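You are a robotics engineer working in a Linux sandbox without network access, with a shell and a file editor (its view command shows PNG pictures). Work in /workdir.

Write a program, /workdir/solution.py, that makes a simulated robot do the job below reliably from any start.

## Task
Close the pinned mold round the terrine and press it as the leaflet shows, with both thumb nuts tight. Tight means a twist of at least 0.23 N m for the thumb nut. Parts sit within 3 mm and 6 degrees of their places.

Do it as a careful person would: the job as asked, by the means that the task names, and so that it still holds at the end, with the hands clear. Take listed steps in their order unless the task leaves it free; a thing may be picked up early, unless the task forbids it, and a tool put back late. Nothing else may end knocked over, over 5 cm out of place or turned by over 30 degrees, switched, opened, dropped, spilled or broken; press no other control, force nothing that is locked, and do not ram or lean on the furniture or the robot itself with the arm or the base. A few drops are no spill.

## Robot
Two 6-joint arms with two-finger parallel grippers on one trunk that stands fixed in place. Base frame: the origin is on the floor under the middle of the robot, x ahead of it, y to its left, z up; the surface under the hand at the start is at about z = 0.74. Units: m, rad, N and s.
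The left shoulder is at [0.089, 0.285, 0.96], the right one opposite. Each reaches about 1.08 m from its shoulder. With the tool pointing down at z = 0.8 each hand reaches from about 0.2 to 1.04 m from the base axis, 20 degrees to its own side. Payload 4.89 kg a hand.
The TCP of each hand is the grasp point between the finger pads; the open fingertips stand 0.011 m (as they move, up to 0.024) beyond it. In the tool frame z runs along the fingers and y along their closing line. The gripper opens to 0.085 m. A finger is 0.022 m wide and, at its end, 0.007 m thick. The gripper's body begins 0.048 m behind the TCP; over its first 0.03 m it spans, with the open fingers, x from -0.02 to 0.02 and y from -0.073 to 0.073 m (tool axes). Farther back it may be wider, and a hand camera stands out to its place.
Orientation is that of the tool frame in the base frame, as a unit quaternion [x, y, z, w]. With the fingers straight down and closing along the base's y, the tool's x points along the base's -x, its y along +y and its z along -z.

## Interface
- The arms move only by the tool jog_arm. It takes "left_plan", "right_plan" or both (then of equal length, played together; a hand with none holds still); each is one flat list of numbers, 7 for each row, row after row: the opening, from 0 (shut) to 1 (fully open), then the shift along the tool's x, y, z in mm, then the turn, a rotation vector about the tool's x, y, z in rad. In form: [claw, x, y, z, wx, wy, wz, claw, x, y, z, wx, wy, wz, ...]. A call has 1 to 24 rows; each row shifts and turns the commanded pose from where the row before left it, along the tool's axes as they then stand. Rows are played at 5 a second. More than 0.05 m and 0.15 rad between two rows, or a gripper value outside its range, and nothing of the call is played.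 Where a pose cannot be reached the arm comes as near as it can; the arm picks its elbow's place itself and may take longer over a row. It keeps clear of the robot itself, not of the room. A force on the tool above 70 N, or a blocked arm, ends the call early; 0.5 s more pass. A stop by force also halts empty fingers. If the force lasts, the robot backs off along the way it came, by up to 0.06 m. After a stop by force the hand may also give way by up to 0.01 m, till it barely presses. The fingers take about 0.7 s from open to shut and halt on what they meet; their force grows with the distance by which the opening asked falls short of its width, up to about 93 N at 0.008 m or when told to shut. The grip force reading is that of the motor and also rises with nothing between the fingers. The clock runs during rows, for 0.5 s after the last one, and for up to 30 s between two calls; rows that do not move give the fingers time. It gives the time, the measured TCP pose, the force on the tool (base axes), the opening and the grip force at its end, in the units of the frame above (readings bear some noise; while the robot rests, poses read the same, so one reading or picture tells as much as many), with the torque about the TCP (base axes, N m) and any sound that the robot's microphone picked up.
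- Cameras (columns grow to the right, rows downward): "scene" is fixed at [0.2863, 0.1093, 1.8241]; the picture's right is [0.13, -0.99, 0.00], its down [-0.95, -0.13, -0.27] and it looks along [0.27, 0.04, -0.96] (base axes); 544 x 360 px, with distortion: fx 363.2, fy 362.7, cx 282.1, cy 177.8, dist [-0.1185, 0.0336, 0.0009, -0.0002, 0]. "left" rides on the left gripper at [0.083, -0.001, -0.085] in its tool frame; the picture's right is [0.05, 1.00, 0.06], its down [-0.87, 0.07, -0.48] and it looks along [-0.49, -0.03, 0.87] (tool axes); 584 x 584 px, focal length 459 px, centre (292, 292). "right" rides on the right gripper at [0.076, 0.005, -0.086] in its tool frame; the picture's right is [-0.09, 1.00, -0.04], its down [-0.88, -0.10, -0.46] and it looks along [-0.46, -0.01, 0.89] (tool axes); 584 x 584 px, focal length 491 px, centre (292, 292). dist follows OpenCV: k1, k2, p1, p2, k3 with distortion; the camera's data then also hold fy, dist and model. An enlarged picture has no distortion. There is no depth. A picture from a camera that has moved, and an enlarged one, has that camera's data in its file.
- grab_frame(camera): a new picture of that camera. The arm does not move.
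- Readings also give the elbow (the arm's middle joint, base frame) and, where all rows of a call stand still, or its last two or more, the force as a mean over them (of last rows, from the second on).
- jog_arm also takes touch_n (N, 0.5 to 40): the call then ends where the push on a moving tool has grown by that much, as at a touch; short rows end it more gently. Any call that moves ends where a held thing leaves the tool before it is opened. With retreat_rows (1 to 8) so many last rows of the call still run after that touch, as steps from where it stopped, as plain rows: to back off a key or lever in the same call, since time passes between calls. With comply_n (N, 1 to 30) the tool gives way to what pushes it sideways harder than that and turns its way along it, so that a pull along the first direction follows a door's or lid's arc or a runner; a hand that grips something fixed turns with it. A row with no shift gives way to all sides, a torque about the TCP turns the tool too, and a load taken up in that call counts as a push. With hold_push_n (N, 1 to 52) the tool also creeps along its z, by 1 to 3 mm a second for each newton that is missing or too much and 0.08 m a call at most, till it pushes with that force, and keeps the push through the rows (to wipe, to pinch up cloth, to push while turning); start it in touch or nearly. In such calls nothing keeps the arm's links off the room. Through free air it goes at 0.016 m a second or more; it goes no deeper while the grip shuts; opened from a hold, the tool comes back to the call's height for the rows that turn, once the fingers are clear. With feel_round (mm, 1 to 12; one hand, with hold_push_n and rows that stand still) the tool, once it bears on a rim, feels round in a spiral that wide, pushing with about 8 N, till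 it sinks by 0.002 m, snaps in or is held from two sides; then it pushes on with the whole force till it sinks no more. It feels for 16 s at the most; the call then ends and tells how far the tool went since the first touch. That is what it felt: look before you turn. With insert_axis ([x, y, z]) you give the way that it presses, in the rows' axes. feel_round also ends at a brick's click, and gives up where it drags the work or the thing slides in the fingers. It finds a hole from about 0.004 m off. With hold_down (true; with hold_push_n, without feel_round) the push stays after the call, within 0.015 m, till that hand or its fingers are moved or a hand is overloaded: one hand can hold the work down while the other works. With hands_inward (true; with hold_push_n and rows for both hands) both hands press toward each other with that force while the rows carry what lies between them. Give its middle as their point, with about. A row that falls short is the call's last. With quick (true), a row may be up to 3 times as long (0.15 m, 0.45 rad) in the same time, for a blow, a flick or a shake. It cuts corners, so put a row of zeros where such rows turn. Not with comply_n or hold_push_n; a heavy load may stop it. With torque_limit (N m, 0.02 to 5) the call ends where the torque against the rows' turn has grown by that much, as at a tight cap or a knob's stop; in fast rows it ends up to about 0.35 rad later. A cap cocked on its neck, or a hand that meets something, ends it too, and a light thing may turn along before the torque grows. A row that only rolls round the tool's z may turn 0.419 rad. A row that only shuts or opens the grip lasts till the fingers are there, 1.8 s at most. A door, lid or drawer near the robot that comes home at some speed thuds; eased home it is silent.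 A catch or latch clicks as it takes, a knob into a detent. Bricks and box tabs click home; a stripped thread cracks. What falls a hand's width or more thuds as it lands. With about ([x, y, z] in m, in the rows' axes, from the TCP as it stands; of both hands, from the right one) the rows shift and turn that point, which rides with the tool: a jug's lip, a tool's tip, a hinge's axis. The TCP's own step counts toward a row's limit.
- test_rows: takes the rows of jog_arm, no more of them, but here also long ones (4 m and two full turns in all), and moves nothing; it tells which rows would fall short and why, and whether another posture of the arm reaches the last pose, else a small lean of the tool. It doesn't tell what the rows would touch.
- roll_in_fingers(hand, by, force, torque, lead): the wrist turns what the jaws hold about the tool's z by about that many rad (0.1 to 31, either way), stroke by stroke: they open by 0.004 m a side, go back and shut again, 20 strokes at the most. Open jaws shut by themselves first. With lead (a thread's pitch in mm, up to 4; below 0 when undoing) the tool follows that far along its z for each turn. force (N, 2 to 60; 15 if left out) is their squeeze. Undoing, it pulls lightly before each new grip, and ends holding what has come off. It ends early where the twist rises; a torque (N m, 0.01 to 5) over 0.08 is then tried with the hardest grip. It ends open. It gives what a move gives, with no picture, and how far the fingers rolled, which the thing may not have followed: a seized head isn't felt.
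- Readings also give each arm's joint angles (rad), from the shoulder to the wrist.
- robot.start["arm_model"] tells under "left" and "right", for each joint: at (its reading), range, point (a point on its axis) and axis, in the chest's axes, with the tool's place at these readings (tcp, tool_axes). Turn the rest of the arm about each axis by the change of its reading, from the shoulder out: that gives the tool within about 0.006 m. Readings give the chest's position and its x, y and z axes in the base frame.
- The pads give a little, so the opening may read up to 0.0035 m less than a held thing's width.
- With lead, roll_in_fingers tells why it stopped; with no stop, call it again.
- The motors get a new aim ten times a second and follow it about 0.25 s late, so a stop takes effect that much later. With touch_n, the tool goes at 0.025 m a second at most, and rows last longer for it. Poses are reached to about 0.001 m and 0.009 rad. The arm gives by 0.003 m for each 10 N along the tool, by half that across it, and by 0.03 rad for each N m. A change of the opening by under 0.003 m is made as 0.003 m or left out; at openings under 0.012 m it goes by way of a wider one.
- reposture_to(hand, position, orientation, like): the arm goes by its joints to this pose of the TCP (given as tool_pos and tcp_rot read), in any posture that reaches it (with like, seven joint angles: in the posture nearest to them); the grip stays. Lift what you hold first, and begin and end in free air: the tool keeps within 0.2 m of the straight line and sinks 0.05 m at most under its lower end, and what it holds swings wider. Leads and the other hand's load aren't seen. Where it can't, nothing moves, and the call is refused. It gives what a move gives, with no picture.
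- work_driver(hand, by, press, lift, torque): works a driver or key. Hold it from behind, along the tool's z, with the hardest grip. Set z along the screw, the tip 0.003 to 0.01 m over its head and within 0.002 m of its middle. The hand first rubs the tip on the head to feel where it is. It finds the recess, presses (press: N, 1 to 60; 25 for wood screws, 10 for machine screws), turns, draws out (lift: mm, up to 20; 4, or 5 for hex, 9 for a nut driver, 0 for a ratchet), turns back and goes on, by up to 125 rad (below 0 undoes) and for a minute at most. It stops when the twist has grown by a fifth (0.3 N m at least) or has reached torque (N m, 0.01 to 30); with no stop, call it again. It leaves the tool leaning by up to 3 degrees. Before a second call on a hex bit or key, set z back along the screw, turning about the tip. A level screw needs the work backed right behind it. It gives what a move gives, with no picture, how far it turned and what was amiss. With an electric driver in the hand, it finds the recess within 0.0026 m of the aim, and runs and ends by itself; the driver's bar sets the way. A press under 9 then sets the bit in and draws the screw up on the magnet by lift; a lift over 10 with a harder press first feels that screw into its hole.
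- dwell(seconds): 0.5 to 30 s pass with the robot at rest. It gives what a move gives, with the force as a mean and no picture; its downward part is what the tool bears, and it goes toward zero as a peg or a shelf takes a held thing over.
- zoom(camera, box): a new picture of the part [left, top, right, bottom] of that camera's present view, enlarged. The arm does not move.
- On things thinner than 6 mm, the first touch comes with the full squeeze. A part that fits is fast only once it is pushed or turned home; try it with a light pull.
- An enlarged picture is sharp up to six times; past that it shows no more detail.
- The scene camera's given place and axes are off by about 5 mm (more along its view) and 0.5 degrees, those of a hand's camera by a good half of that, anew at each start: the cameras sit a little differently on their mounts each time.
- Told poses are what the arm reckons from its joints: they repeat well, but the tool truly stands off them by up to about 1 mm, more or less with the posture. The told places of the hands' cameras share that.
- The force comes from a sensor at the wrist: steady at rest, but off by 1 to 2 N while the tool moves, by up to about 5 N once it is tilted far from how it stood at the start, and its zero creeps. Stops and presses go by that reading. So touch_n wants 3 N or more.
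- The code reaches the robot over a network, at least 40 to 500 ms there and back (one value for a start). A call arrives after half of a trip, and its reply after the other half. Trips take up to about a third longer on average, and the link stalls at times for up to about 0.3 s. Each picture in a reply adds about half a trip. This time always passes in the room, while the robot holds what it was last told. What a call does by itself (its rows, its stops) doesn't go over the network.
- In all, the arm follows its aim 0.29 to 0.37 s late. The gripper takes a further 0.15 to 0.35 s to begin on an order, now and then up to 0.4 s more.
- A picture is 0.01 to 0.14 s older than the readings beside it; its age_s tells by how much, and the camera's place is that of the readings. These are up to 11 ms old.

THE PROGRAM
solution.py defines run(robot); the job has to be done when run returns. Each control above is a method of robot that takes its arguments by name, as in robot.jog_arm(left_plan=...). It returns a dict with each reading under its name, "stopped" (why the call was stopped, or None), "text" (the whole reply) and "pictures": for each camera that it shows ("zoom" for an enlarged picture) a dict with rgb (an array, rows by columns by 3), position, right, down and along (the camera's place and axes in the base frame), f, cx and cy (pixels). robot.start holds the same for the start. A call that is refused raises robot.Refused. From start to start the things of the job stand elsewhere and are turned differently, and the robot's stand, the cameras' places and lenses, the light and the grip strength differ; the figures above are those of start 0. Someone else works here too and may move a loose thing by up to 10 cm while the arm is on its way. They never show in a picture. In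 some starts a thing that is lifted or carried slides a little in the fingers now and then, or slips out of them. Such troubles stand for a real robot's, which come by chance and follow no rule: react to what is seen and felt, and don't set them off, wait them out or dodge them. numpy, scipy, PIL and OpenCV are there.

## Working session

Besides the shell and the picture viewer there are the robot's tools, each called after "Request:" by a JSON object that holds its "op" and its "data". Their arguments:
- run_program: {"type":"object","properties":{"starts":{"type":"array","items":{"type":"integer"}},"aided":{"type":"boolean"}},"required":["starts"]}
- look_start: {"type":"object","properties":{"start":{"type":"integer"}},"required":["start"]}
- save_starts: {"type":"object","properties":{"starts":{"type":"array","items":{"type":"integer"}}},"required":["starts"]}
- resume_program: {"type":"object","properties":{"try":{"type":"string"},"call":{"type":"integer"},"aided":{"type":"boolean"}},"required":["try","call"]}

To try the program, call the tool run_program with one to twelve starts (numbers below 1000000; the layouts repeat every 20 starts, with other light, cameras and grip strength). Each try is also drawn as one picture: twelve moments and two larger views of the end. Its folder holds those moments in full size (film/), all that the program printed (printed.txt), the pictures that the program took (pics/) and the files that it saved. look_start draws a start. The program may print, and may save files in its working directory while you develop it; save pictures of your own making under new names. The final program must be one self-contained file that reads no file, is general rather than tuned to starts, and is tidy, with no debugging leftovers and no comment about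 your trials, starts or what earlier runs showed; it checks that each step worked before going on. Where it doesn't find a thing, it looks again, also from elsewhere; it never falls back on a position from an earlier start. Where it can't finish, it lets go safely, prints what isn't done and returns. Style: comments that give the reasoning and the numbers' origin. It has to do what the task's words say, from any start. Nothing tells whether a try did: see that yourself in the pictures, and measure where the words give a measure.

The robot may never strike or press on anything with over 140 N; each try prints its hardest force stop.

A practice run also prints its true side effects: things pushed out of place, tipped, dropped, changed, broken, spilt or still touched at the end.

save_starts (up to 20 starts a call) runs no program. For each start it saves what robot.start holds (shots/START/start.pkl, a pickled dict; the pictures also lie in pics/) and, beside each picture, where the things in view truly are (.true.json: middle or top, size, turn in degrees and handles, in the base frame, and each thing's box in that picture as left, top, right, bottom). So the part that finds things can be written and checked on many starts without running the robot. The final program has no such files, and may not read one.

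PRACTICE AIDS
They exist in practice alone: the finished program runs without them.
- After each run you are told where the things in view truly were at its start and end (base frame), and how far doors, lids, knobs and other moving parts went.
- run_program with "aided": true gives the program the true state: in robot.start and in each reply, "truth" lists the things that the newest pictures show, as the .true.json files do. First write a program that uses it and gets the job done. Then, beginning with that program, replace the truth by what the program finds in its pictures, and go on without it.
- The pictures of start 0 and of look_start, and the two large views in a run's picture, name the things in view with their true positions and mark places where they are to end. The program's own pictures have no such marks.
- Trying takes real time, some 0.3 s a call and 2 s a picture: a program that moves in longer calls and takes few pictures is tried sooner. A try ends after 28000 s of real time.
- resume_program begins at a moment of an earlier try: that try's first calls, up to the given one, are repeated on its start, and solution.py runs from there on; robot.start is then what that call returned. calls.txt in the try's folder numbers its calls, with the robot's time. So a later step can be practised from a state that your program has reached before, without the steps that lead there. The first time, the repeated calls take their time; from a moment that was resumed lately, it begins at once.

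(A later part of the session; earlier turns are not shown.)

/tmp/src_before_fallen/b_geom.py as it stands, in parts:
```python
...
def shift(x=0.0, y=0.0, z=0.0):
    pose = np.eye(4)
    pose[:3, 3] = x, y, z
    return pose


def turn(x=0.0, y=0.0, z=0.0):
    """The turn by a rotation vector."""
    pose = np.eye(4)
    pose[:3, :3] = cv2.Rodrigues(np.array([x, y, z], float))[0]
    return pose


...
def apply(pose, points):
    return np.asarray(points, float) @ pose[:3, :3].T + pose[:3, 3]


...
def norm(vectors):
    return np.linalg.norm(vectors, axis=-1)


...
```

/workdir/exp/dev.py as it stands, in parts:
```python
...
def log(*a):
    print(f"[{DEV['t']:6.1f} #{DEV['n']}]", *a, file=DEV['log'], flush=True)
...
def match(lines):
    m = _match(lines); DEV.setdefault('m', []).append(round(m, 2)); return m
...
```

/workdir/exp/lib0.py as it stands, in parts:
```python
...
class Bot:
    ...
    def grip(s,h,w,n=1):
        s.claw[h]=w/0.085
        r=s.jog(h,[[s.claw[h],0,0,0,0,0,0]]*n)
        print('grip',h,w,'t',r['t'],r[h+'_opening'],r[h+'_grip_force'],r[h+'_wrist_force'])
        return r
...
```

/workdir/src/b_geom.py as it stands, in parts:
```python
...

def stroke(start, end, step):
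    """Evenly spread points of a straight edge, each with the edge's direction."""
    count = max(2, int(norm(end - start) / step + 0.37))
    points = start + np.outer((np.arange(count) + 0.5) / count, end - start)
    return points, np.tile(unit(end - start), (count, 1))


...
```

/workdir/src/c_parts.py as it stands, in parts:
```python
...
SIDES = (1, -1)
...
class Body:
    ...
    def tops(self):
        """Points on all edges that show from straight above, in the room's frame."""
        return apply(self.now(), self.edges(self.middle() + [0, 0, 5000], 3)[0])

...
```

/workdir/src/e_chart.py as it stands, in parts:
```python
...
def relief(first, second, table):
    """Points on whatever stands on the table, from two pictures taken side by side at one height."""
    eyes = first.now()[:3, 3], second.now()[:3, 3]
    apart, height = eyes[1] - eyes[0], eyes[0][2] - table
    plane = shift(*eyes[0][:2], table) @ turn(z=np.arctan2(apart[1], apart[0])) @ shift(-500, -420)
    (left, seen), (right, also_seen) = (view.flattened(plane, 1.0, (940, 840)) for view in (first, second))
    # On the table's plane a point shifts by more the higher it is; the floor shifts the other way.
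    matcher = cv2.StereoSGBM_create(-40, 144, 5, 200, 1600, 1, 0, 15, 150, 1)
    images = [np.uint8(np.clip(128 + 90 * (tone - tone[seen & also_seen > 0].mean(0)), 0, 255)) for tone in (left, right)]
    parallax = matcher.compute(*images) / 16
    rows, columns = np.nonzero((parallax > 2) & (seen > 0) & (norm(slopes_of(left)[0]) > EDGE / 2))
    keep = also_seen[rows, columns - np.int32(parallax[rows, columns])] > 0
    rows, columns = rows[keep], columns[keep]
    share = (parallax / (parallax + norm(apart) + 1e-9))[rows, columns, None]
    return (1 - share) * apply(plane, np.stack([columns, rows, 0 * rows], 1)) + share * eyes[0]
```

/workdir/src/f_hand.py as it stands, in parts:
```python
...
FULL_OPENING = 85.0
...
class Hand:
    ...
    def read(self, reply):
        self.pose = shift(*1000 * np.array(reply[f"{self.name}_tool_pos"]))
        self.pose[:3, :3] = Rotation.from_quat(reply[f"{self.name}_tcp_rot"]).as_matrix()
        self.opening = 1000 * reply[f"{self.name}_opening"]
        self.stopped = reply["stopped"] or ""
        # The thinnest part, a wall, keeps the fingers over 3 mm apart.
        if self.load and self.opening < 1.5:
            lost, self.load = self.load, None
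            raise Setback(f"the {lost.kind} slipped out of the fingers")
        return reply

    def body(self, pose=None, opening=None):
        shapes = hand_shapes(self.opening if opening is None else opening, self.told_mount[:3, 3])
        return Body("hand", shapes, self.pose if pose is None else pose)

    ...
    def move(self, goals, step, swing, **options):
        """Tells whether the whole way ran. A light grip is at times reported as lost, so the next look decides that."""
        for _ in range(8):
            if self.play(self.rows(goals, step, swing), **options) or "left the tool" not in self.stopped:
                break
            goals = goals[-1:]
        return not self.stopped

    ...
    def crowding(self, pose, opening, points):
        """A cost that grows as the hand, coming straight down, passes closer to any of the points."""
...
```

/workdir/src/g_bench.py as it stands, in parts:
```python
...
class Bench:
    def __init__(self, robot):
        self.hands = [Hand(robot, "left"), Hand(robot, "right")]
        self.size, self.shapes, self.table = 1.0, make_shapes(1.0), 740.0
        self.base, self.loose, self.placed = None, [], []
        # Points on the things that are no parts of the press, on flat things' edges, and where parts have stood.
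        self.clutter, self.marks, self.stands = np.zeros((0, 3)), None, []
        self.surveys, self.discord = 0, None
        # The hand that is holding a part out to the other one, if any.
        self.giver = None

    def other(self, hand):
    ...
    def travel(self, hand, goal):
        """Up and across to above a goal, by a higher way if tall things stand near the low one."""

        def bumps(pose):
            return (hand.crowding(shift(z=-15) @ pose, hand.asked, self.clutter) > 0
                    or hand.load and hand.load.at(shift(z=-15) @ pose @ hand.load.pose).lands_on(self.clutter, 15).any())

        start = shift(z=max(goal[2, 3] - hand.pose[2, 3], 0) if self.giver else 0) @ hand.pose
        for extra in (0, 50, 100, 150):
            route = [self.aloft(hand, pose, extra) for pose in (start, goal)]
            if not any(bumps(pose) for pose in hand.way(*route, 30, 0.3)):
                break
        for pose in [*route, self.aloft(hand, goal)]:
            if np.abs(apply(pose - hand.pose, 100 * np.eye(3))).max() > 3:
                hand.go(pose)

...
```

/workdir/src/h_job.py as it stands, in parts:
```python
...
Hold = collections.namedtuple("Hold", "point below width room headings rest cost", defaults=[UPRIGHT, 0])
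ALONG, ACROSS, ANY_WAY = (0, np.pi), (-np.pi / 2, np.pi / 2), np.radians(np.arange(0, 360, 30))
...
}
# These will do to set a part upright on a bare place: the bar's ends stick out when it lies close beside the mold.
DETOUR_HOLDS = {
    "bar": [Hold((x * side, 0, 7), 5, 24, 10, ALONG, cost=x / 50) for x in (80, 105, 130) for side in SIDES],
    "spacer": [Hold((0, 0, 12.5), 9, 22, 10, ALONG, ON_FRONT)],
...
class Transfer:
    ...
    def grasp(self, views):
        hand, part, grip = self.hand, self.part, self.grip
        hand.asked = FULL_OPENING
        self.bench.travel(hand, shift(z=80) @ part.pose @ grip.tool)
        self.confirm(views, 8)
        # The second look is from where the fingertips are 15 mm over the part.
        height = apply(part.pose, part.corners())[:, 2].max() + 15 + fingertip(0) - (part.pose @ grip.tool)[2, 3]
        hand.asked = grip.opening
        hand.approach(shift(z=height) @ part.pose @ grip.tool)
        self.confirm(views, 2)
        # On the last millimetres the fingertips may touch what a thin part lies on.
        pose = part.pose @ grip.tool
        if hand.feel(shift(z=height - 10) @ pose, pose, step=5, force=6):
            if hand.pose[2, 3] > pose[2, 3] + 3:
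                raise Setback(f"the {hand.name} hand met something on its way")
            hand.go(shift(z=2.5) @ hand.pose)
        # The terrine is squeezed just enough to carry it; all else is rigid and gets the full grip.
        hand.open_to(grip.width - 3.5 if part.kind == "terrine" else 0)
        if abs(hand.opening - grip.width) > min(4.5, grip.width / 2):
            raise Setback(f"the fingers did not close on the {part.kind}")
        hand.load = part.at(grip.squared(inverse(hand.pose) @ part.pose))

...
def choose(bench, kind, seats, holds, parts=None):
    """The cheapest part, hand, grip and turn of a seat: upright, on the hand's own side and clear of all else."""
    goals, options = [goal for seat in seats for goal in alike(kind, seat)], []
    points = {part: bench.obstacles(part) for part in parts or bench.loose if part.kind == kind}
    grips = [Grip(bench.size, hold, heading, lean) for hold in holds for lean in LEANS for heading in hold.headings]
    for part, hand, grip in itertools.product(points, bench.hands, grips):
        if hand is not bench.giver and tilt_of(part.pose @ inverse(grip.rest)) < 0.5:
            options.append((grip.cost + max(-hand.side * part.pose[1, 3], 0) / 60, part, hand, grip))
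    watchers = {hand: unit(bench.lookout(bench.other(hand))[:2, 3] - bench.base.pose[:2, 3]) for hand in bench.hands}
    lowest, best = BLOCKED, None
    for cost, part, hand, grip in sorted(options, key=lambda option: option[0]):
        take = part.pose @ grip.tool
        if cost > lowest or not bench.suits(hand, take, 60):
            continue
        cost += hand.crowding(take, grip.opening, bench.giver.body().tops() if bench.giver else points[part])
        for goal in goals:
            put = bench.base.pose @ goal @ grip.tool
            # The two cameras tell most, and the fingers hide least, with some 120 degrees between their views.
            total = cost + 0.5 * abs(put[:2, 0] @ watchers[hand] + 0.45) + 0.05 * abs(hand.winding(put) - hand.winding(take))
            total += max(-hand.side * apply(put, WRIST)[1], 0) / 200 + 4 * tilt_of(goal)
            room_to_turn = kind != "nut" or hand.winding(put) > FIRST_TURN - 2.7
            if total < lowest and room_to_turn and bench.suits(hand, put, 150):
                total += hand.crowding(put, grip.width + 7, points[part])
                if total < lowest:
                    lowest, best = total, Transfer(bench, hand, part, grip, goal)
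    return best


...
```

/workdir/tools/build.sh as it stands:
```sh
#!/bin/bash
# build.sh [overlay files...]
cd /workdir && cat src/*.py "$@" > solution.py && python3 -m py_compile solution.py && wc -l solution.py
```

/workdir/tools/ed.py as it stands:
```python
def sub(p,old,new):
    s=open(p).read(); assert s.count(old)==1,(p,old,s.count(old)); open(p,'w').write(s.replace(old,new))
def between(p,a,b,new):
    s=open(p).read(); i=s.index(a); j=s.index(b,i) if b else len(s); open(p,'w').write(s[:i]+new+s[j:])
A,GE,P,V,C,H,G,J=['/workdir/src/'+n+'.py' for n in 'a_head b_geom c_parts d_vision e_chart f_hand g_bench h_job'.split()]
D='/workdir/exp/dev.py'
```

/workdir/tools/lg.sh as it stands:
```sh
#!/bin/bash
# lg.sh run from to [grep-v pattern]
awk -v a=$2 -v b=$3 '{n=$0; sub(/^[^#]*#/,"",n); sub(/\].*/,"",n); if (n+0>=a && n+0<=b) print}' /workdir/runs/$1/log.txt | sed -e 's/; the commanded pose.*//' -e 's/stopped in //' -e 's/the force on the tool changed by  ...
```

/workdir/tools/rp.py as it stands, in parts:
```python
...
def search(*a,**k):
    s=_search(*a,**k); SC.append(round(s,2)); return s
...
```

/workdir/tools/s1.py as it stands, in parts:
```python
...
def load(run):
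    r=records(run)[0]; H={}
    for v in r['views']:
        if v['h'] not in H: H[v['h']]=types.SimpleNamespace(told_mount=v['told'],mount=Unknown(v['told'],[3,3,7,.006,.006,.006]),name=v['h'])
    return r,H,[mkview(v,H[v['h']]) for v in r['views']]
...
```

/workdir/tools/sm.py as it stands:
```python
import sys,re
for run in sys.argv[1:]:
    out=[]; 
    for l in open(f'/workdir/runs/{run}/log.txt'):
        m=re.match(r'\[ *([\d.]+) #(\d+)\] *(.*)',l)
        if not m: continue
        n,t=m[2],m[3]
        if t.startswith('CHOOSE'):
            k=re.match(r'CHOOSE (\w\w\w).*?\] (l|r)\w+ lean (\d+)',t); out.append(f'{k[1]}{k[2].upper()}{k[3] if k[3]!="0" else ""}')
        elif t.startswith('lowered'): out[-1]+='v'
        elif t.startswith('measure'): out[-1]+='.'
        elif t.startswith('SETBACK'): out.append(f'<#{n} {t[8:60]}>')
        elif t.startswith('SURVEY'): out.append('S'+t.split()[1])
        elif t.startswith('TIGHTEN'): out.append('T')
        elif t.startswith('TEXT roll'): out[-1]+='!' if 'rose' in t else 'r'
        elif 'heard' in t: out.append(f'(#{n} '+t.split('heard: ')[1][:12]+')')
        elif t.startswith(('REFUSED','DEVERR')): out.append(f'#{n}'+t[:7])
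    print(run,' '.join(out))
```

View /workdir/runs/018_start19/o218_rlongwall.jpg

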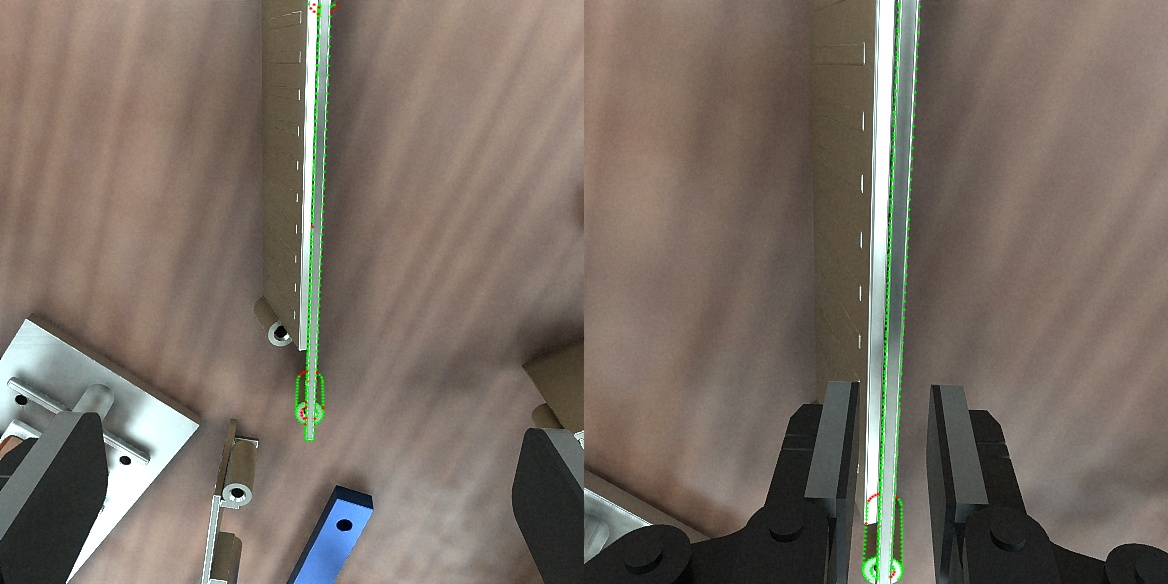

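```bash
cd /workdir && cat > /tmp/e1.py <<'EOF'
exec(open('/workdir/tools/ed.py').read())
sub(H,'''        # The thinnest part, a wall, keeps the fingers over 3 mm apart.
        if self.load and self.opening < 1.5:
''','''        # The thinnest part, a wall, keeps the fingers over 3 mm apart. On the terrine they are not told to shut,
        # and that light grip is at times reported as lost while it holds: there its weight of 4 to 7 N decides.
        unladen = "left the tool" in self.stopped and reply[f"{self.name}_wrist_force"][2] > -2.5
        if self.load and (unladen if self.load.kind == "terrine" else self.opening < 1.5):
''')
sub(H,'''        """Tells whether the whole way ran. A light grip is at times reported as lost, so the next look decides that."""''',
'''        """Tells whether the whole way ran. It goes on after a false report that the load is lost."""''')
sub(J,'''# These will do to set a part upright on a bare place: the bar's ends stick out when it lies close beside the mold.
DETOUR_HOLDS = {
''','''# These will do to set a part upright on a bare place: a long part's ends stick out when it is close beside another.
DETOUR_HOLDS = {
    "long wall": [Hold((x * side, 0, 52), 8, 3.6, 10, ALONG, cost=x / 50) for x in (55, 78) for side in SIDES],
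''')
sub(J,'''        hand, part, grip = self.hand, self.part, self.grip
        hand.asked = FULL_OPENING
''','''        hand, part, grip = self.hand, self.part, self.grip
        self.bench.tried.append(part.pose @ grip.tool)
        hand.asked = FULL_OPENING
''')
sub(J,'''        cost += hand.crowding(take, grip.opening, bench.giver.body().tops() if bench.giver else points[part])
''','''        cost += hand.crowding(take, grip.opening, bench.giver.body().tops() if bench.giver else points[part])
        cost += sum(apart(take, tried) < 10 for tried in bench.tried)
''')
sub(GE,'''def stroke(start''','''def apart(first, second):
    """How far two poses differ, 100 mm from their origins."""
    return norm(apply(first - second, 100 * np.eye(3))).max()


def stroke(start''')
sub(G,'''            if np.abs(apply(pose - hand.pose, 100 * np.eye(3))).max() > 3:''','''            if apart(pose, hand.pose) > 3.5:''')
sub(G,'''        self.surveys, self.discord = 0, None
''','''        self.surveys, self.discord = 0, None
        # The tool's poses of all grips so far: one that has failed is not the first choice again.
        self.tried = []
''')
sub(C,'''    apart, height = eyes[1] - eyes[0], eyes[0][2] - table
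    plane = shift(*eyes[0][:2], table) @ turn(z=np.arctan2(apart[1], apart[0])) @ shift(-500, -420)''','''    between, height = eyes[1] - eyes[0], eyes[0][2] - table
    plane = shift(*eyes[0][:2], table) @ turn(z=np.arctan2(between[1], between[0])) @ shift(-500, -420)''')
sub(C,'norm(apart)','norm(between)')
sub(C,'''    between, height = eyes[1] - eyes[0], eyes[0][2] - table
''','''    between = eyes[1] - eyes[0]
''')
EOF
python3 /tmp/e1.py && grep -h "left the tool" runs/*/log.txt | wc -l; for f in runs/*/log.txt; do awk -v r=$(basename $(dirname $f)) '/CHOOSE/{k=$0; sub(/.*CHOOSE /,"",k); k=substr(k,1,7)} /STOP.*left the tool/{if(k=="terrine"){getline n; print r, substr($0,1,70), "||", substr(n,1,150)}}' $f; done | sed 's/  */ /g' | head -20
```

```text
20
014_start26 [ 160.9 #76] STOP jog_arm stopped in row 2 (right hand): the held th || [ 160.9 #76] open_to 56.6 -> 65.5 F [-0.1 0.3 0.3]
014_start27 [ 127.5 #75] STOP jog_arm stopped in row 2 (right hand): the held th || [ 127.5 #75] open_to 57.6 -> 66.2 F [0.7 0.1 0.1]
014_start27 [ 232.1 #136] STOP jog_arm stopped in row 2 (right hand): the held t || [ 232.1 #136] open_to 57.6 -> 60.3 F [-0.2 -0.7 4.4]
014_start27 [ 251.8 #148] STOP jog_arm stopped in row 8 (right hand): the held t || [ 251.8 #148] SETBACK the terrine slipped out of the fingers
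014_start27 [ 359.6 #210] STOP jog_arm stopped in row 3 (left hand): the held th || [ 359.6 #210] SETBACK the terrine slipped out of the fingers
016_start41 [ 121.3 #69] STOP jog_arm stopped in row 2 (right hand): the held th || [ 122.5 #70] open_to 58.5 -> 60.4 F [0.3 0.1 0.1]
016_start72 [ 293.8 #172] STOP jog_arm stopped in row 5 (right hand): the held t || [ 295.0 #173] go r [ 503. -335. 850.] err [-0.6 -0.1 0.2] [-2. -4. -2.] F [ 0.1 0.5 -4.5] w 58.9 
018_start12 [ 134.3 #70] STOP jog_arm stopped in row 6 (right hand): the held th || [ 135.3 #71] go r [ 503. -335. 849.] err [-0.5 0. -0.6] [-3. -1. -0.] F [-0.1 -0.4 -0.5] w 57.9 
018_start19 [ 124.1 #70] STOP jog_arm stopped in row 2 (right hand): the held th || [ 125.3 #71] open_to 58.7 -> 60.1 F [-0.3 -0.1 0.5]
```

```bash
cd /workdir && tools/build.sh exp/dev.py && python3 -c "import solution" && python3 -m pyflakes solution.py 2>/dev/null | head
```

```text
1616 solution.py
```

Request:
{"op": "run_program", "data": {"starts": [50,51,92,53,54,55,58,59]}}

```text
start 50: the program ran to its end; ended at 1032 s after 424 calls; force stops 0; side effects: none; picture: runs/019_start50/film.png
truly, at the start (base frame, m): terrine press base middle [0.51, -0.001, 0.797], turned -3.0 degrees; pork terrine middle [0.688, -0.352, 0.753], turned -112.0 degrees; long mold wall middle [0.647, 0.297, 0.76], turned -89.0 degrees; long mold wall middle [0.77, 0.281, 0.76], turned -128.0 degrees; short mold wall middle [0.754, 0.148, 0.76], turned -82.0 degrees; short mold wall middle [0.63, 0.142, 0.76], turned -3.0 degrees; mold pin middle [0.846, -0.042, 0.777], turned -98.0 degrees; mold pin middle [0.841, -0.079, 0.777], turned -98.0 degrees; mold pin middle [0.835, -0.117, 0.777], turned -98.0 degrees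; mold pin middle [0.83, -0.154, 0.777], turned -98.0 degrees; pressing plate middle [0.433, -0.306, 0.754], turned -3.0 degrees; press bar middle [0.726, -0.067, 0.736], turned -68.0 degrees; press spacer middle [0.877, -0.303, 0.736], turned -164.0 degrees; press spacer middle [0.647, -0.255, 0.736], turned -104.0 degrees; thumb nut middle [0.854, 0.244, 0.739], turned 115.0 degrees; thumb nut middle [0.444, 0.213, 0.739], turned -125.0 degrees
truly, at the end (base frame, m): terrine press base middle [0.51, -0.001, 0.797], turned -3.0 degrees; long mold wall middle [0.511, 0.031, 0.769], turned 177.0 degrees; long mold wall middle [0.509, -0.033, 0.769], turned 177.0 degrees; short mold wall middle [0.421, 0.004, 0.769], turned 177.0 degrees; short mold wall middle [0.599, -0.005, 0.769], turned -2.0 degrees; mold pin middle [0.421, 0.036, 0.775], turned -123.0 degrees; mold pin middle [0.6, -0.037, 0.775], turned -93.0 degrees; mold pin middle [0.602, 0.027, 0.775], turned -62.0 degrees; mold pin middle [0.418, -0.028, 0.775], turned -64.0 degrees; pressing plate middle [0.509, -0.001, 0.809], turned -3.0 degrees; press bar middle [0.51, -0.001, 0.832], turned -3.0 degrees; press spacer middle [0.629, -0.007, 0.844], turned -105.0 degrees; press spacer middle [0.39, 0.004, 0.844], turned -77.0 degrees; thumb nut middle [0.629, -0.007, 0.857], turned 146.0 degrees; thumb nut middle [0.39, 0.005, 0.857], turned -100.0 degrees; pin holder middle [0.837, -0.097, 0.747], turned -98.0 degrees
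The mold is closed and pressed, and both thumb nuts are tight.
time 1031.8 calls 424

start 51: the program ran to its end; ended at 966 s after 438 calls; force stops 0; side effects: none; picture: runs/019_start51/film.png
truly, at the start (base frame, m): terrine press base middle [0.571, 0.022, 0.806], turned -99.0 degrees; pork terrine middle [0.435, -0.086, 0.762], turned -79.0 degrees; long mold wall middle [0.537, 0.271, 0.769], turned -74.0 degrees; long mold wall middle [0.619, 0.283, 0.769], turned -95.0 degrees; short mold wall middle [0.663, 0.335, 0.769], turned 0.0 degrees; short mold wall middle [0.678, 0.219, 0.769], turned -113.0 degrees; mold pin middle [0.758, 0.082, 0.786], turned -106.0 degrees; mold pin middle [0.748, 0.045, 0.786], turned -106.0 degrees; mold pin middle [0.738, 0.009, 0.786], turned -106.0 degrees; mold pin middle [0.727, -0.027, 0.786], turned -106.0 degrees; pressing plate middle [0.642, -0.389, 0.757], turned -97.0 degrees; press bar middle [0.669, 0.026, 0.745], turned -91.0 degrees; press spacer middle [0.83, -0.295, 0.745], turned 128.0 degrees; press spacer middle [0.78, -0.194, 0.745], turned -105.0 degrees; thumb nut middle [0.77, 0.187, 0.747], turned -85.0 degrees; thumb nut middle [0.811, 0.254, 0.747], turned -124.0 degrees
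truly, at the end (base frame, m): terrine press base middle [0.57, 0.022, 0.806], turned -99.0 degrees; pork terrine middle [0.571, 0.021, 0.777], turned -98.0 degrees; long mold wall middle [0.539, 0.027, 0.778], turned -99.0 degrees; long mold wall middle [0.602, 0.018, 0.778], turned -99.0 degrees; short mold wall middle [0.557, -0.066, 0.778], turned -99.0 degrees; short mold wall middle [0.584, 0.11, 0.778], turned 81.0 degrees; mold pin middle [0.553, 0.117, 0.784], turned -129.0 degrees; mold pin middle [0.525, -0.064, 0.784], turned -129.0 degrees; mold pin middle [0.588, -0.073, 0.784], turned -98.0 degrees; pressing plate middle [0.57, 0.023, 0.818], turned -99.0 degrees; press bar middle [0.57, 0.022, 0.841], turned -99.0 degrees; press spacer middle [0.553, -0.096, 0.853], turned 180.0 degrees; press spacer middle [0.589, 0.141, 0.853], turned -83.0 degrees; thumb nut middle [0.552, -0.096, 0.866], turned 166.0 degrees; thumb nut middle [0.589, 0.14, 0.866], turned 158.0 degrees; small yellow board middle [0.543, -0.292, 0.743], turned -100.0 degrees
The mold is closed and pressed, and both thumb nuts are tight.
time 966.1 calls 438

start 92: the program ran to its end; ended at 1380 s after 647 calls; force stops 0; side effects: none; picture: runs/019_start92/film.png
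truly, at the start (base frame, m): terrine press base middle [0.704, -0.034, 0.821], turned -95.0 degrees; pork terrine middle [0.504, -0.335, 0.78], turned 129.0 degrees; long mold wall middle [0.683, 0.25, 0.779], turned -105.0 degrees; long mold wall middle [0.814, 0.277, 0.779], turned -73.0 degrees; short mold wall middle [0.52, 0.155, 0.779], turned -45.0 degrees; short mold wall middle [0.927, 0.335, 0.779], turned -163.0 degrees; mold pin middle [0.885, 0.06, 0.798], turned -106.0 degrees; mold pin middle [0.871, 0.019, 0.798], turned -119.0 degrees; mold pin middle [0.862, -0.022, 0.798], turned -106.0 degrees; mold pin middle [0.849, -0.062, 0.798], turned -101.0 degrees; pressing plate middle [0.732, -0.313, 0.766], turned -104.0 degrees; press bar middle [0.796, 0.002, 0.753], turned 86.0 degrees; press spacer middle [0.57, -0.017, 0.753], turned 128.0 degrees; press spacer middle [0.59, -0.1, 0.753], turned 173.0 degrees; thumb nut middle [0.733, 0.181, 0.755], turned 152.0 degrees; thumb nut middle [0.842, -0.259, 0.755], turned -82.0 degrees
truly, at the end (base frame, m): terrine press base middle [0.702, -0.035, 0.821], turned -95.0 degrees; long mold wall middle [0.737, -0.039, 0.79], turned -95.0 degrees; long mold wall middle [0.666, -0.032, 0.79], turned -95.0 degrees; short mold wall middle [0.711, 0.064, 0.79], turned 84.0 degrees; short mold wall middle [0.693, -0.134, 0.79], turned -95.0 degrees; mold pin middle [0.657, -0.133, 0.796], turned -125.0 degrees; mold pin middle [0.747, 0.062, 0.796], turned -109.0 degrees; mold pin middle [0.729, -0.14, 0.796], turned -89.0 degrees; mold pin middle [0.675, 0.069, 0.796], turned -90.0 degrees; pressing plate middle [0.701, -0.036, 0.834], turned -95.0 degrees; press bar middle [0.701, -0.035, 0.86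], turned 85.0 degrees; press spacer middle [0.714, 0.098, 0.873], turned 153.0 degrees; press spacer middle [0.69, -0.168, 0.873], turned -162.0 degrees; thumb nut middle [0.713, 0.098, 0.888], turned -144.0 degrees; thumb nut middle [0.69, -0.168, 0.888], turned -26.0 degrees; small yellow board middle [0.555, -0.322, 0.751], turned -143.0 degrees
Setback: the pin slipped out of the fingers
Setback: the nut is not where it was
The mold is closed and pressed, and both thumb nuts are tight.
time 1380.2 calls 647

start 53: the program ran to its end; ended at 768 s after 523 calls; force stops 0; side effects: none; picture: runs/019_start53/film.png
truly, at the start (base frame, m): terrine press base middle [0.538, -0.088, 0.801], turned 60.0 degrees; pork terrine middle [0.651, -0.473, 0.761], turned -66.0 degrees; long mold wall middle [0.648, 0.184, 0.761], turned -97.0 degrees; long mold wall middle [0.719, 0.238, 0.761], turned -98.0 degrees; short mold wall middle [0.835, 0.19, 0.761], turned 12.0 degrees; short mold wall middle [0.461, 0.18, 0.761], turned 138.0 degrees; mold pin middle [0.875, -0.014, 0.779], turned -89.0 degrees; mold pin middle [0.877, -0.054, 0.779], turned -89.0 degrees; mold pin middle [0.878, -0.094, 0.779], turned -89.0 degrees; mold pin middle [0.878, -0.134, 0.779], turned -89.0 degrees; pressing plate middle [0.774, -0.392, 0.749], turned -98.0 degrees; press bar middle [0.784, -0.127, 0.736], turned 87.0 degrees; press spacer middle [0.867, -0.366, 0.736], turned 87.0 degrees; press spacer middle [0.746, 0.193, 0.736], turned -70.0 degrees; thumb nut middle [0.907, -0.458, 0.739], turned -84.0 degrees; thumb nut middle [0.82, 0.118, 0.739], turned -120.0 degrees
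truly, at the end (base frame, m): terrine press base middle [0.538, -0.088, 0.801], turned 60.0 degrees; pork terrine middle [0.537, -0.088, 0.77], turned 60.0 degrees; long mold wall middle [0.509, -0.072, 0.771], turned -120.0 degrees; long mold wall middle [0.594, -0.121, 0.743], turned -119.0 degrees; short mold wall middle [0.835, 0.19, 0.761], turned 12.0 degrees; short mold wall middle [0.461, 0.18, 0.761], turned 138.0 degrees; mold pin middle [0.875, -0.014, 0.779], turned -89.0 degrees; mold pin middle [0.877, -0.054, 0.779], turned -89.0 degrees; mold pin middle [0.878, -0.094, 0.779], turned -89.0 degrees; mold pin middle [0.878, -0.134, 0.779], turned -89.0 degrees; pressing plate middle [0.774, -0.392, 0.749], turned -98.0 degrees; press bar middle [0.784, -0.127, 0.736], turned 87.0 degrees; press spacer middle [0.867, -0.366, 0.736], turned 87.0 degrees; press spacer middle [0.746, 0.193, 0.736], turned -70.0 degrees; thumb nut middle [0.907, -0.458, 0.739], turned -84.0 degrees; thumb nut middle [0.82, 0.118, 0.739], turned -120.0 degrees
Setback: the long wall slipped out of the fingers
Setback: no long wall was found that a hand can get at
Setback: no long wall was found that a hand can get at
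Setback: no long wall was found that a hand can get at
Setback: no long wall was found that a hand can get at
Not done: fit long wall, fit short wall, fit short wall, fit pin, fit pin, fit pin, fit pin, fit plate, fit bar, fit spacer, fit spacer, fit nut, fit nut, tighten nut, tighten nut
time 768.0 calls 523

start 54: the program ran to its end; ended at 1334 s after 610 calls; force stops 0; side effects: none; picture: runs/019_start54/film.png
truly, at the start (base frame, m): terrine press base middle [0.506, -0.041, 0.807], turned -172.0 degrees; pork terrine middle [0.785, -0.375, 0.759], turned 88.0 degrees; long mold wall middle [0.585, 0.267, 0.766], turned -74.0 degrees; long mold wall middle [0.702, 0.219, 0.766], turned -73.0 degrees; short mold wall middle [0.474, 0.116, 0.766], turned -24.0 degrees; short mold wall middle [0.841, 0.186, 0.766], turned 119.0 degrees; mold pin middle [0.82, 0.037, 0.784], turned -96.0 degrees; mold pin middle [0.816, -0.002, 0.784], turned -96.0 degrees; mold pin middle [0.811, -0.043, 0.784], turned -96.0 degrees; mold pin middle [0.807, -0.085, 0.784], turned -96.0 degrees; pressing plate middle [0.544, -0.411, 0.759], turned 173.0 degrees; press bar middle [0.698, -0.147, 0.74], turned -87.0 degrees; press spacer middle [0.837, 0.107, 0.74], turned -158.0 degrees; press spacer middle [0.646, -0.257, 0.74], turned 4.0 degrees; thumb nut middle [0.746, -0.233, 0.743], turned 104.0 degrees; thumb nut middle [0.582, -0.213, 0.743], turned -155.0 degrees
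truly, at the end (base frame, m): terrine press base middle [0.504, -0.042, 0.807], turned -172.0 degrees; pork terrine middle [0.505, -0.042, 0.775], turned 8.0 degrees; long mold wall middle [0.5, -0.007, 0.776], turned -172.0 degrees; long mold wall middle [0.51, -0.076, 0.776], turned -172.0 degrees; short mold wall middle [0.6, -0.028, 0.776], turned 8.0 degrees; short mold wall middle [0.409, -0.055, 0.776], turned -173.0 degrees; mold pin middle [0.597, 0.006, 0.782], turned -50.0 degrees; mold pin middle [0.607, -0.062, 0.782], turned -111.0 degrees; mold pin middle [0.403, -0.021, 0.782], turned -83.0 degrees; mold pin middle [0.412, -0.089, 0.782], turned -84.0 degrees; pressing plate middle [0.504, -0.042, 0.819], turned -172.0 degrees; press bar middle [0.505, -0.041, 0.844], turned 8.0 degrees; press spacer middle [0.376, -0.059, 0.857], turned 180.0 degrees; press spacer middle [0.633, -0.024, 0.857], turned 11.0 degrees; thumb nut middle [0.376, -0.059, 0.871], turned 83.0 degrees; thumb nut middle [0.633, -0.025, 0.871], turned 141.0 degrees
Setback: the terrine slipped out of the fingers
Setback: the terrine is not where it was
Setback: the fingers did not close on the terrine
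The mold is closed and pressed, and both thumb nuts are tight.
time 1333.8 calls 610

start 55: the program ran to its end; ended at 1242 s after 511 calls; force stops 0; side effects: none; picture: runs/019_start55/film.png
truly, at the start (base frame, m): terrine press base middle [0.454, 0.043, 0.8], turned 45.0 degrees; pork terrine middle [0.695, -0.336, 0.756], turned 120.0 degrees; long mold wall middle [0.565, 0.303, 0.762], turned -86.0 degrees; long mold wall middle [0.656, 0.294, 0.762], turned -102.0 degrees; short mold wall middle [0.606, 0.223, 0.762], turned 179.0 degrees; short mold wall middle [0.778, 0.306, 0.762], turned -34.0 degrees; mold pin middle [0.745, 0.005, 0.779], turned -66.0 degrees; mold pin middle [0.76, -0.029, 0.779], turned -66.0 degrees; mold pin middle [0.775, -0.063, 0.779], turned -66.0 degrees; mold pin middle [0.79, -0.097, 0.779], turned -66.0 degrees; pressing plate middle [0.414, -0.203, 0.759], turned -171.0 degrees; press bar middle [0.657, 0.113, 0.739], turned -106.0 degrees; press spacer middle [0.467, 0.264, 0.739], turned -106.0 degrees; press spacer middle [0.752, 0.186, 0.739], turned 52.0 degrees; thumb nut middle [0.804, -0.306, 0.741], turned 59.0 degrees; thumb nut middle [0.708, -0.232, 0.741], turned 178.0 degrees
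truly, at the end (base frame, m): terrine press base middle [0.454, 0.043, 0.8], turned 46.0 degrees; long mold wall middle [0.476, 0.022, 0.772], turned -134.0 degrees; long mold wall middle [0.431, 0.065, 0.772], turned -134.0 degrees; short mold wall middle [0.515, 0.107, 0.772], turned 46.0 degrees; short mold wall middle [0.392, -0.019, 0.772], turned -134.0 degrees; mold pin middle [0.494, 0.13, 0.777], turned -13.0 degrees; mold pin middle [0.368, 0.001, 0.777], turned -45.0 degrees; mold pin middle [0.413, -0.043, 0.777], turned -45.0 degrees; pressing plate middle [0.454, 0.043, 0.811], turned -134.0 degrees; press bar middle [0.454, 0.043, 0.834], turned -134.0 degrees; press spacer middle [0.537, 0.128, 0.845], turned -120.0 degrees; press spacer middle [0.371, -0.041, 0.845], turned 7.0 degrees; thumb nut middle [0.371, -0.041, 0.859], turned -85.0 degrees; thumb nut middle [0.536, 0.128, 0.859], turned -106.0 degrees; small yellow board middle [0.435, -0.244, 0.737], turned -94.0 degrees; pin holder middle [0.767, -0.047, 0.749], turned -67.0 degrees
Setback: the nut is not where it was
The mold is closed and pressed, and both thumb nuts are tight.
time 1241.7 calls 511

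start 58: the program ran to its end; ended at 1325 s after 568 calls; force stops 0; side effects: none; picture: runs/019_start58/film.png
truly, at the start (base frame, m): terrine press base middle [0.57, -0.124, 0.821], turned 74.0 degrees; pork terrine middle [0.573, -0.443, 0.779], turned 40.0 degrees; long mold wall middle [0.644, 0.238, 0.778], turned -84.0 degrees; long mold wall middle [0.683, 0.221, 0.778], turned -87.0 degrees; short mold wall middle [0.562, 0.124, 0.778], turned -1.0 degrees; short mold wall middle [0.814, 0.276, 0.778], turned -108.0 degrees; mold pin middle [0.829, 0.068, 0.797], turned -95.0 degrees; mold pin middle [0.824, 0.024, 0.797], turned -95.0 degrees; mold pin middle [0.82, -0.019, 0.797], turned -95.0 degrees; mold pin middle [0.816, -0.062, 0.797], turned -95.0 degrees; pressing plate middle [0.81, -0.446, 0.765], turned 106.0 degrees; press bar middle [0.752, -0.09, 0.751], turned -69.0 degrees; press spacer middle [0.882, -0.313, 0.751], turned 75.0 degrees; press spacer middle [0.743, 0.134, 0.751], turned 138.0 degrees; thumb nut middle [0.867, -0.107, 0.754], turned -103.0 degrees; thumb nut middle [0.738, 0.314, 0.754], turned 66.0 degrees
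truly, at the end (base frame, m): terrine press base middle [0.568, -0.125, 0.821], turned 73.0 degrees; long mold wall middle [0.532, -0.114, 0.789], turned -107.0 degrees; long mold wall middle [0.603, -0.135, 0.789], turned -107.0 degrees; short mold wall middle [0.538, -0.223, 0.789], turned -107.0 degrees; short mold wall middle [0.598, -0.027, 0.789], turned 73.0 degrees; mold pin middle [0.634, -0.036, 0.795], turned -107.0 degrees; mold pin middle [0.503, -0.214, 0.795], turned -107.0 degrees; mold pin middle [0.573, -0.235, 0.795], turned -106.0 degrees; mold pin middle [0.563, -0.014, 0.795], turned -79.0 degrees; pressing plate middle [0.567, -0.124, 0.834], turned 73.0 degrees; press bar middle [0.568, -0.125, 0.861], turned -107.0 degrees; press spacer middle [0.528, -0.257, 0.874], turned 108.0 degrees; press spacer middle [0.608, 0.007, 0.874], turned 122.0 degrees; thumb nut middle [0.607, 0.007, 0.89], turned 137.0 degrees; thumb nut middle [0.528, -0.256, 0.89], turned -175.0 degrees; small yellow board middle [0.603, -0.464, 0.749], turned -154.0 degrees
Setback: the nut slipped out of the fingers
The mold is closed and pressed, and both thumb nuts are tight.
time 1325.1 calls 568

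start 59: the program ran to its end; ended at 1273 s after 539 calls; force stops 0; side effects: none; picture: runs/019_start59/film.png
truly, at the start (base frame, m): terrine press base middle [0.505, -0.066, 0.813], turned 67.0 degrees; pork terrine middle [0.583, -0.501, 0.771], turned -83.0 degrees; long mold wall middle [0.601, 0.235, 0.77], turned -76.0 degrees; long mold wall middle [0.652, 0.195, 0.77], turned -75.0 degrees; short mold wall middle [0.65, 0.024, 0.77], turned 5.0 degrees; short mold wall middle [0.827, 0.155, 0.77], turned -46.0 degrees; mold pin middle [0.788, -0.126, 0.789], turned -82.0 degrees; mold pin middle [0.795, -0.168, 0.789], turned -82.0 degrees; mold pin middle [0.799, -0.211, 0.789], turned -82.0 degrees; mold pin middle [0.807, -0.253, 0.789], turned -82.0 degrees; pressing plate middle [0.757, -0.445, 0.757], turned 106.0 degrees; press bar middle [0.712, -0.133, 0.743], turned -96.0 degrees; press spacer middle [0.8, 0.303, 0.743], turned -106.0 degrees; press spacer middle [0.653, -0.094, 0.743], turned 167.0 degrees; thumb nut middle [0.815, 0.243, 0.746], turned 138.0 degrees; thumb nut middle [0.941, -0.276, 0.746], turned -145.0 degrees
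truly, at the end (base frame, m): terrine press base middle [0.504, -0.066, 0.813], turned 67.0 degrees; long mold wall middle [0.47, -0.052, 0.781], turned -113.0 degrees; long mold wall middle [0.538, -0.08, 0.781], turned -113.0 degrees; short mold wall middle [0.544, 0.027, 0.781], turned 67.0 degrees; short mold wall middle [0.464, -0.159, 0.781], turned -113.0 degrees; mold pin middle [0.43, -0.147, 0.787], turned -83.0 degrees; mold pin middle [0.578, 0.015, 0.787], turned -53.0 degrees; mold pin middle [0.497, -0.175, 0.787], turned -84.0 degrees; mold pin middle [0.511, 0.044, 0.787], turned -22.0 degrees; pressing plate middle [0.504, -0.065, 0.826], turned 67.0 degrees; press bar middle [0.504, -0.067, 0.853], turned -113.0 degrees; press spacer middle [0.558, 0.059, 0.865], turned -165.0 degrees; press spacer middle [0.451, -0.191, 0.865], turned 174.0 degrees; thumb nut middle [0.557, 0.059, 0.881], turned 156.0 degrees; thumb nut middle [0.45, -0.192, 0.881], turned 16.0 degrees; small yellow board middle [0.574, -0.42, 0.741], turned -74.0 degrees
Setback: the long wall slipped out of the fingers
The mold is closed and pressed, and both thumb nuts are tight.
time 1273.5 calls 539
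```

```bash
cd /workdir && python3 tools/sm.py 019_start{50,51,92,53,54,55,58,59} | cut -c1-420; tools/lg.sh 019_start53 104 130 | cut -c1-250 | head -40
```

```text
019_start50 S16 terR..v lonL...v lonL..v shoL10..v shoL10..v pinR..v pinR..v pinR..v pinR..v plaR..v barR..v spaR..v spaR..v nutL..v nutL..v Tr! Tr!
019_start51 S16 terR...v lonL..v lonL..v shoL10..v shoL20..v pinL..v pinR..v pinL..v pinL..v plaR...v barL..v.v spaR..v spaR..v nutL..v nutL..v Tr! Tr!
019_start92 S16 terR...v lonL...v lonL..v shoL10..v shoL20..v pinR..v pinR10 <#213 the pin slipped out of the fingers> S10 pinR10..v pinL10..v pinL10....v plaR..v S6 barL barL..v.v.v spaL..v spaR..v nutL..v nutR <#534 the nut is not where it was> S2 nutR..v Tr! Tr!
019_start53 S16 terR..v lonL..v lonL. <#119 the long wall slipped out of the fingers> S14 S14 <#223 no long wall was found that a hand can get at> S14 S14 <#323 no long wall was found that a hand can get at> S14 S14 <#423 no long wall was found that a hand can get at> S14 S14 <#523 no long wall was found that a hand can get at>
019_start54 S16 terR <#71 the terrine slipped out of the fingers> S16 terR <#128 the terrine is not where it was> S16 terR <#188 the fingers did not close on the terrine> S16 terR..v lonL..v lonL...v shoL10..v shoL10...v pinL..v pinR..v pinR..v pinR..v plaR..v barR..v..v spaR..v spaL..v nutR..v nutR..v Tr! Tr!
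019_start55 S16 terR..v lonL...v lonL...v shoL10..v shoL10..v pinL..v pinR...v pinL..v pinR..v plaR...v barL..v spaL..v spaL..v nutR..v nutR <#381 the nut is not where it was> S2 nutR..v Trr! Trr!
019_start58 S16 terR...v lonL..v lonL..v shoL..v shoL10..v pinR..v pinR...v pinL..v pinR..v plaR..v barR..v spaL..v spaR..v nutR..v nutL <#389 the nut slipped out of the fingers> S2 S2 nutL58 nutL..v Tr! Tr!
019_start59 S16 terR...v lonL..v lonL (#117 thud) <#117 the long wall slipped out of the fingers> S14 lonL90 lonR..v shoL10..v shoL10..v pinR..v pinR..v pinR...v pinR..v plaR..v barR..v.v spaL..v spaR..v nutL..v nutR20..v Trr! Trr!
[#105] go l [508 -72 923] err [-0.1 -0.1 0.7] [-0 -0 -0] F [-0.3 0.1 0.6] w 10.6 
[#107] INSPECT long wall dbase [0.3 -0.1 0.1] [0 0 -0] dpart [0.6 0.1 -0.1] [6 -1 2] OFF [-0.1 -0.7 -0.2] [2 -0 -3] lo240:0.73 ba339:0.86 lo184:0.80 ba665:0.71 [0.78, 0.78, 0.75, 0.75]
[#107] CHOOSE long wall [719 239 729] left lean 0 at [0 -0 79] goal [-0 -34 10]
[#108] go l [719 240 923] err [-0.9 1 0.6] [1 -5 8] F [0.1 -0.3 0.8] w 85.1 
[#109] confirm long wall [-0.3 0.2 -0 ] [-1 -0 8] z -1.2 lo266:0.78
[#110] feel l [718 237 830] err [-1.1 -1.4 -0.5] [4 -0 0] F [0 0.2 0.8] w 15.2 
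[#111] confirm long wall [-0.3 -0.1 0.1] [-2 -1 -1] z -1.1 lo266:0.78 lo365:0.83
[#112] feel l [719 238 809] err [-0.2 -0.2 0.2] [-8 6 1] F [0.1 0.2 0.7] w 15.2 
[#113] open_to 0 -> 4.2 F [0.2 0.3 1.1]
[#114] go l [719 238 869] err [0.1 -0.2 0 ] [0 0 2] F [0.4 0.1 -1.5] w 4.2 
[#115] go l [719 238 972] err [-0.4 0.1 0.4] [-0 -0 0] F [-0.3 0.2 -1 ] w 4.2 
[#116] go l [566 -104 970] err [-1.2 0.4 -1.5] [2 -3 -5] F [-0.1 0.4 -0.7] w 4.2 
[#118] measure long wall dbase [0 0.2 -0.1] [-0 -0 0] dpart [0.1 -0 -0.3] [10 -0 -1] OFF [0.7 2.2 151.1] [11 -5 -3] lo181:0.69 ba282:0.80 lo314:0.76 ba660:0.71 [0.76, 0.76, 0.74, 0.74, 0.74]
[#119] STOP jog_arm row 23 (left hand): the held thing left the tool
[#119] SETBACK the long wall slipped out of the fingers
[#119] feel l [566 -106 857] err [-0.6 -1.1 26.5] [3 6 -4] F [-0.4 0 0.7] w 0.0 
[#120] open_to 10.6 -> 10.6 F [-0.5 0 1 ]
[#121] go l [567 -106 922] err [0.2 0 -0.4] [-0 0 -0] F [0 0.6 0 ] w 10.6 
[#123] go r [361 -416 1098] err [-0.4 0.8 0.1] [-1 0 4] F [-0.4 0.6 -1.9] w 85.1 
[#125] go l [362 419 1087] err [-0.5 -0.7 -0.4] [3 1 3] F [-0.4 0.2 0.8] w 85.1 
[#126] go l [578 403 1088] err [-1.6 0.9 0.5] [-1 -4 -1] F [0.2 0.5 0.9] w 85.1 
[#128] go l [546 436 1088] err [0.5 -0 -0 ] [-4 4 1] F [-0.5 0.5 1 ] w 85.1 
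[#130] go l [798 401 1092] err [0 -1 -0.1] [1 2 -1] F [-0.6 0.8 1 ] w 85.1 
```

View /workdir/runs/019_start53/film.png

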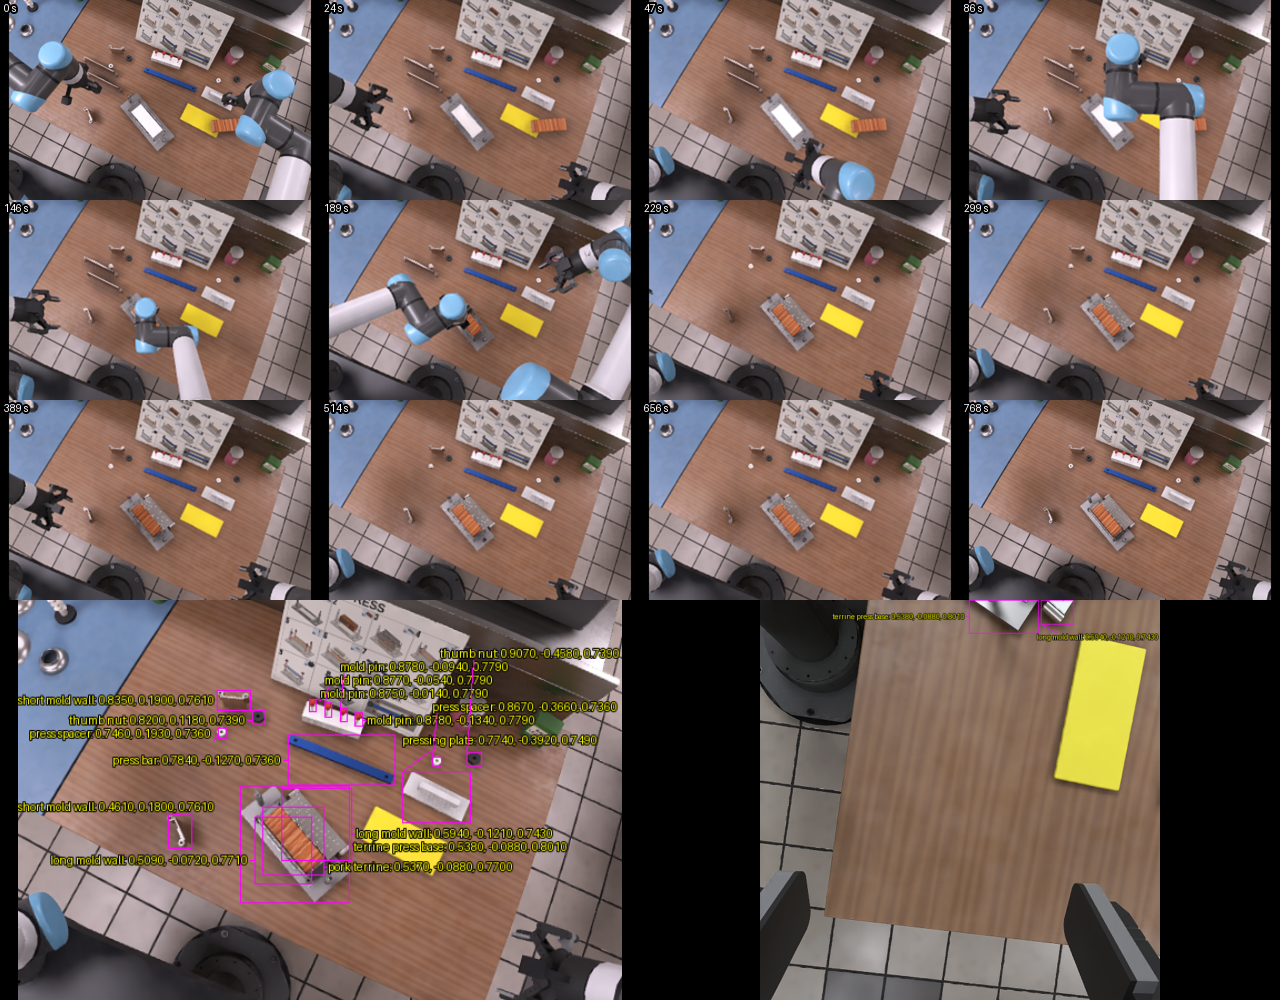

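```bash
cd /workdir && cat > tools/slides.py <<'EOF'
import re,glob,sys,os
for f in sorted(glob.glob('/workdir/runs/0*/log.txt')):
    run=f.split('/')[-2]
    if run<sys.argv[1]: continue
    out=[]; t0=None; n=0; prev=''
    for l in open(f):
        m=re.match(r'\[ *([\d.]+) #(\d+)\]',l)
        if not m: continue
        t=float(m[1])
        if 'CHOOSE' in l: kind=l.split('CHOOSE ')[1][:5]; t0=None; n+=1
        if 'open_to' in l and t0 is None: t0=t
        if 'slipped' in l and 'SETBACK' in l and 'test drop' not in l: out.append(f'{n}{kind}:OUT@{t-(t0 or t):.0f}s')
        m=re.search(r'measure (.*?) dbase.*dpart \[(.*?)\] \[(.*?)\]',l)
        if m and 'SETBACK' not in prev:
            d=[float(x) for x in m[2].split()]; r=[float(x) for x in m[3].split()]
            if d[2]>1.8 or abs(r[1])>45: out.append(f'{n}{m[1][:5]}:{d[0]:.0f},{d[2]:.1f},{r[1]:.0f}@{t-t0:.0f}s')
        prev=l
    if n: print(run,f'({n})',' '.join(out))
EOF
python3 tools/slides.py 012
```

```text
014_start20 (15) 1terri:1,1.9,-2@6s 2long :-1,2.0,-1@16s 3long :-1,2.4,0@16s 7pin:-2,2.3,42@16s 7pin:1,-1.8,-50@19s
014_start25 (18) 1terri:-0,-0.9,-59@7s 10plate:-0,2.2,2@12s 13bar [:OUT@4s 14bar:1,1.9,4@6s 14bar:-0,-0.1,-49@37s
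014_start26 (9) 2terri:1,2.5,-12@20s
014_start27 (18) 2terri:OUT@20s 3terri:OUT@2s
015_start42 (16) 
015_start46 (17) 
015_start48 (17) 10plate:0,7.0,-2@6s 15nut [:OUT@3s
015_start49 (4) 
015_start57 (18) 3long :0,3.0,-2@16s 5short:-1,1.9,-41@6s 11plate:-0,6.8,5@6s 17nut [:OUT@6s
016_start40 (16) 2long :0,2.8,3@8s 3long :0,3.8,-0@8s
016_start41 (16) 1terri:0,6.2,2@7s 13space:OUT@5s 15nut:-1,2.3,23@7s
016_start43 (1) 1terri:-0,2.5,1@5s
016_start44 (5) 
016_start45 (16) 3long :-1,1.9,3@6s 10plate:OUT@2s
016_start47 (4) 2long :OUT@4s
016_start69 (16) 3long :OUT@2s
016_start72 (10) 1terri:0,6.4,-1@7s
017_start10 (13) 
017_start11 (13) 
017_start13 (13) 
017_start14 (13) 
017_start15 (13) 
018_start12 (14) 
018_start16 (28) 2long :OUT@7s 22bar [:OUT@2s 23bar:-0,3.4,4@7s
018_start18 (10) 
018_start19 (4) 
018_start3 (23) 
018_start4 (23) 
019_start50 (15) 
019_start51 (15) 
019_start53 (3) 3long :OUT@12s
019_start54 (18) 1terri:OUT@2s 14bar:-2,3.3,-3@6s
019_start55 (16) 
019_start58 (17) 15nut [:OUT@3s
019_start59 (17) 1terri:0,2.5,-4@6s 3long :OUT@4s
019_start92 (18) 7pin [:OUT@2s 10pin:-2,2.5,8@13s
```

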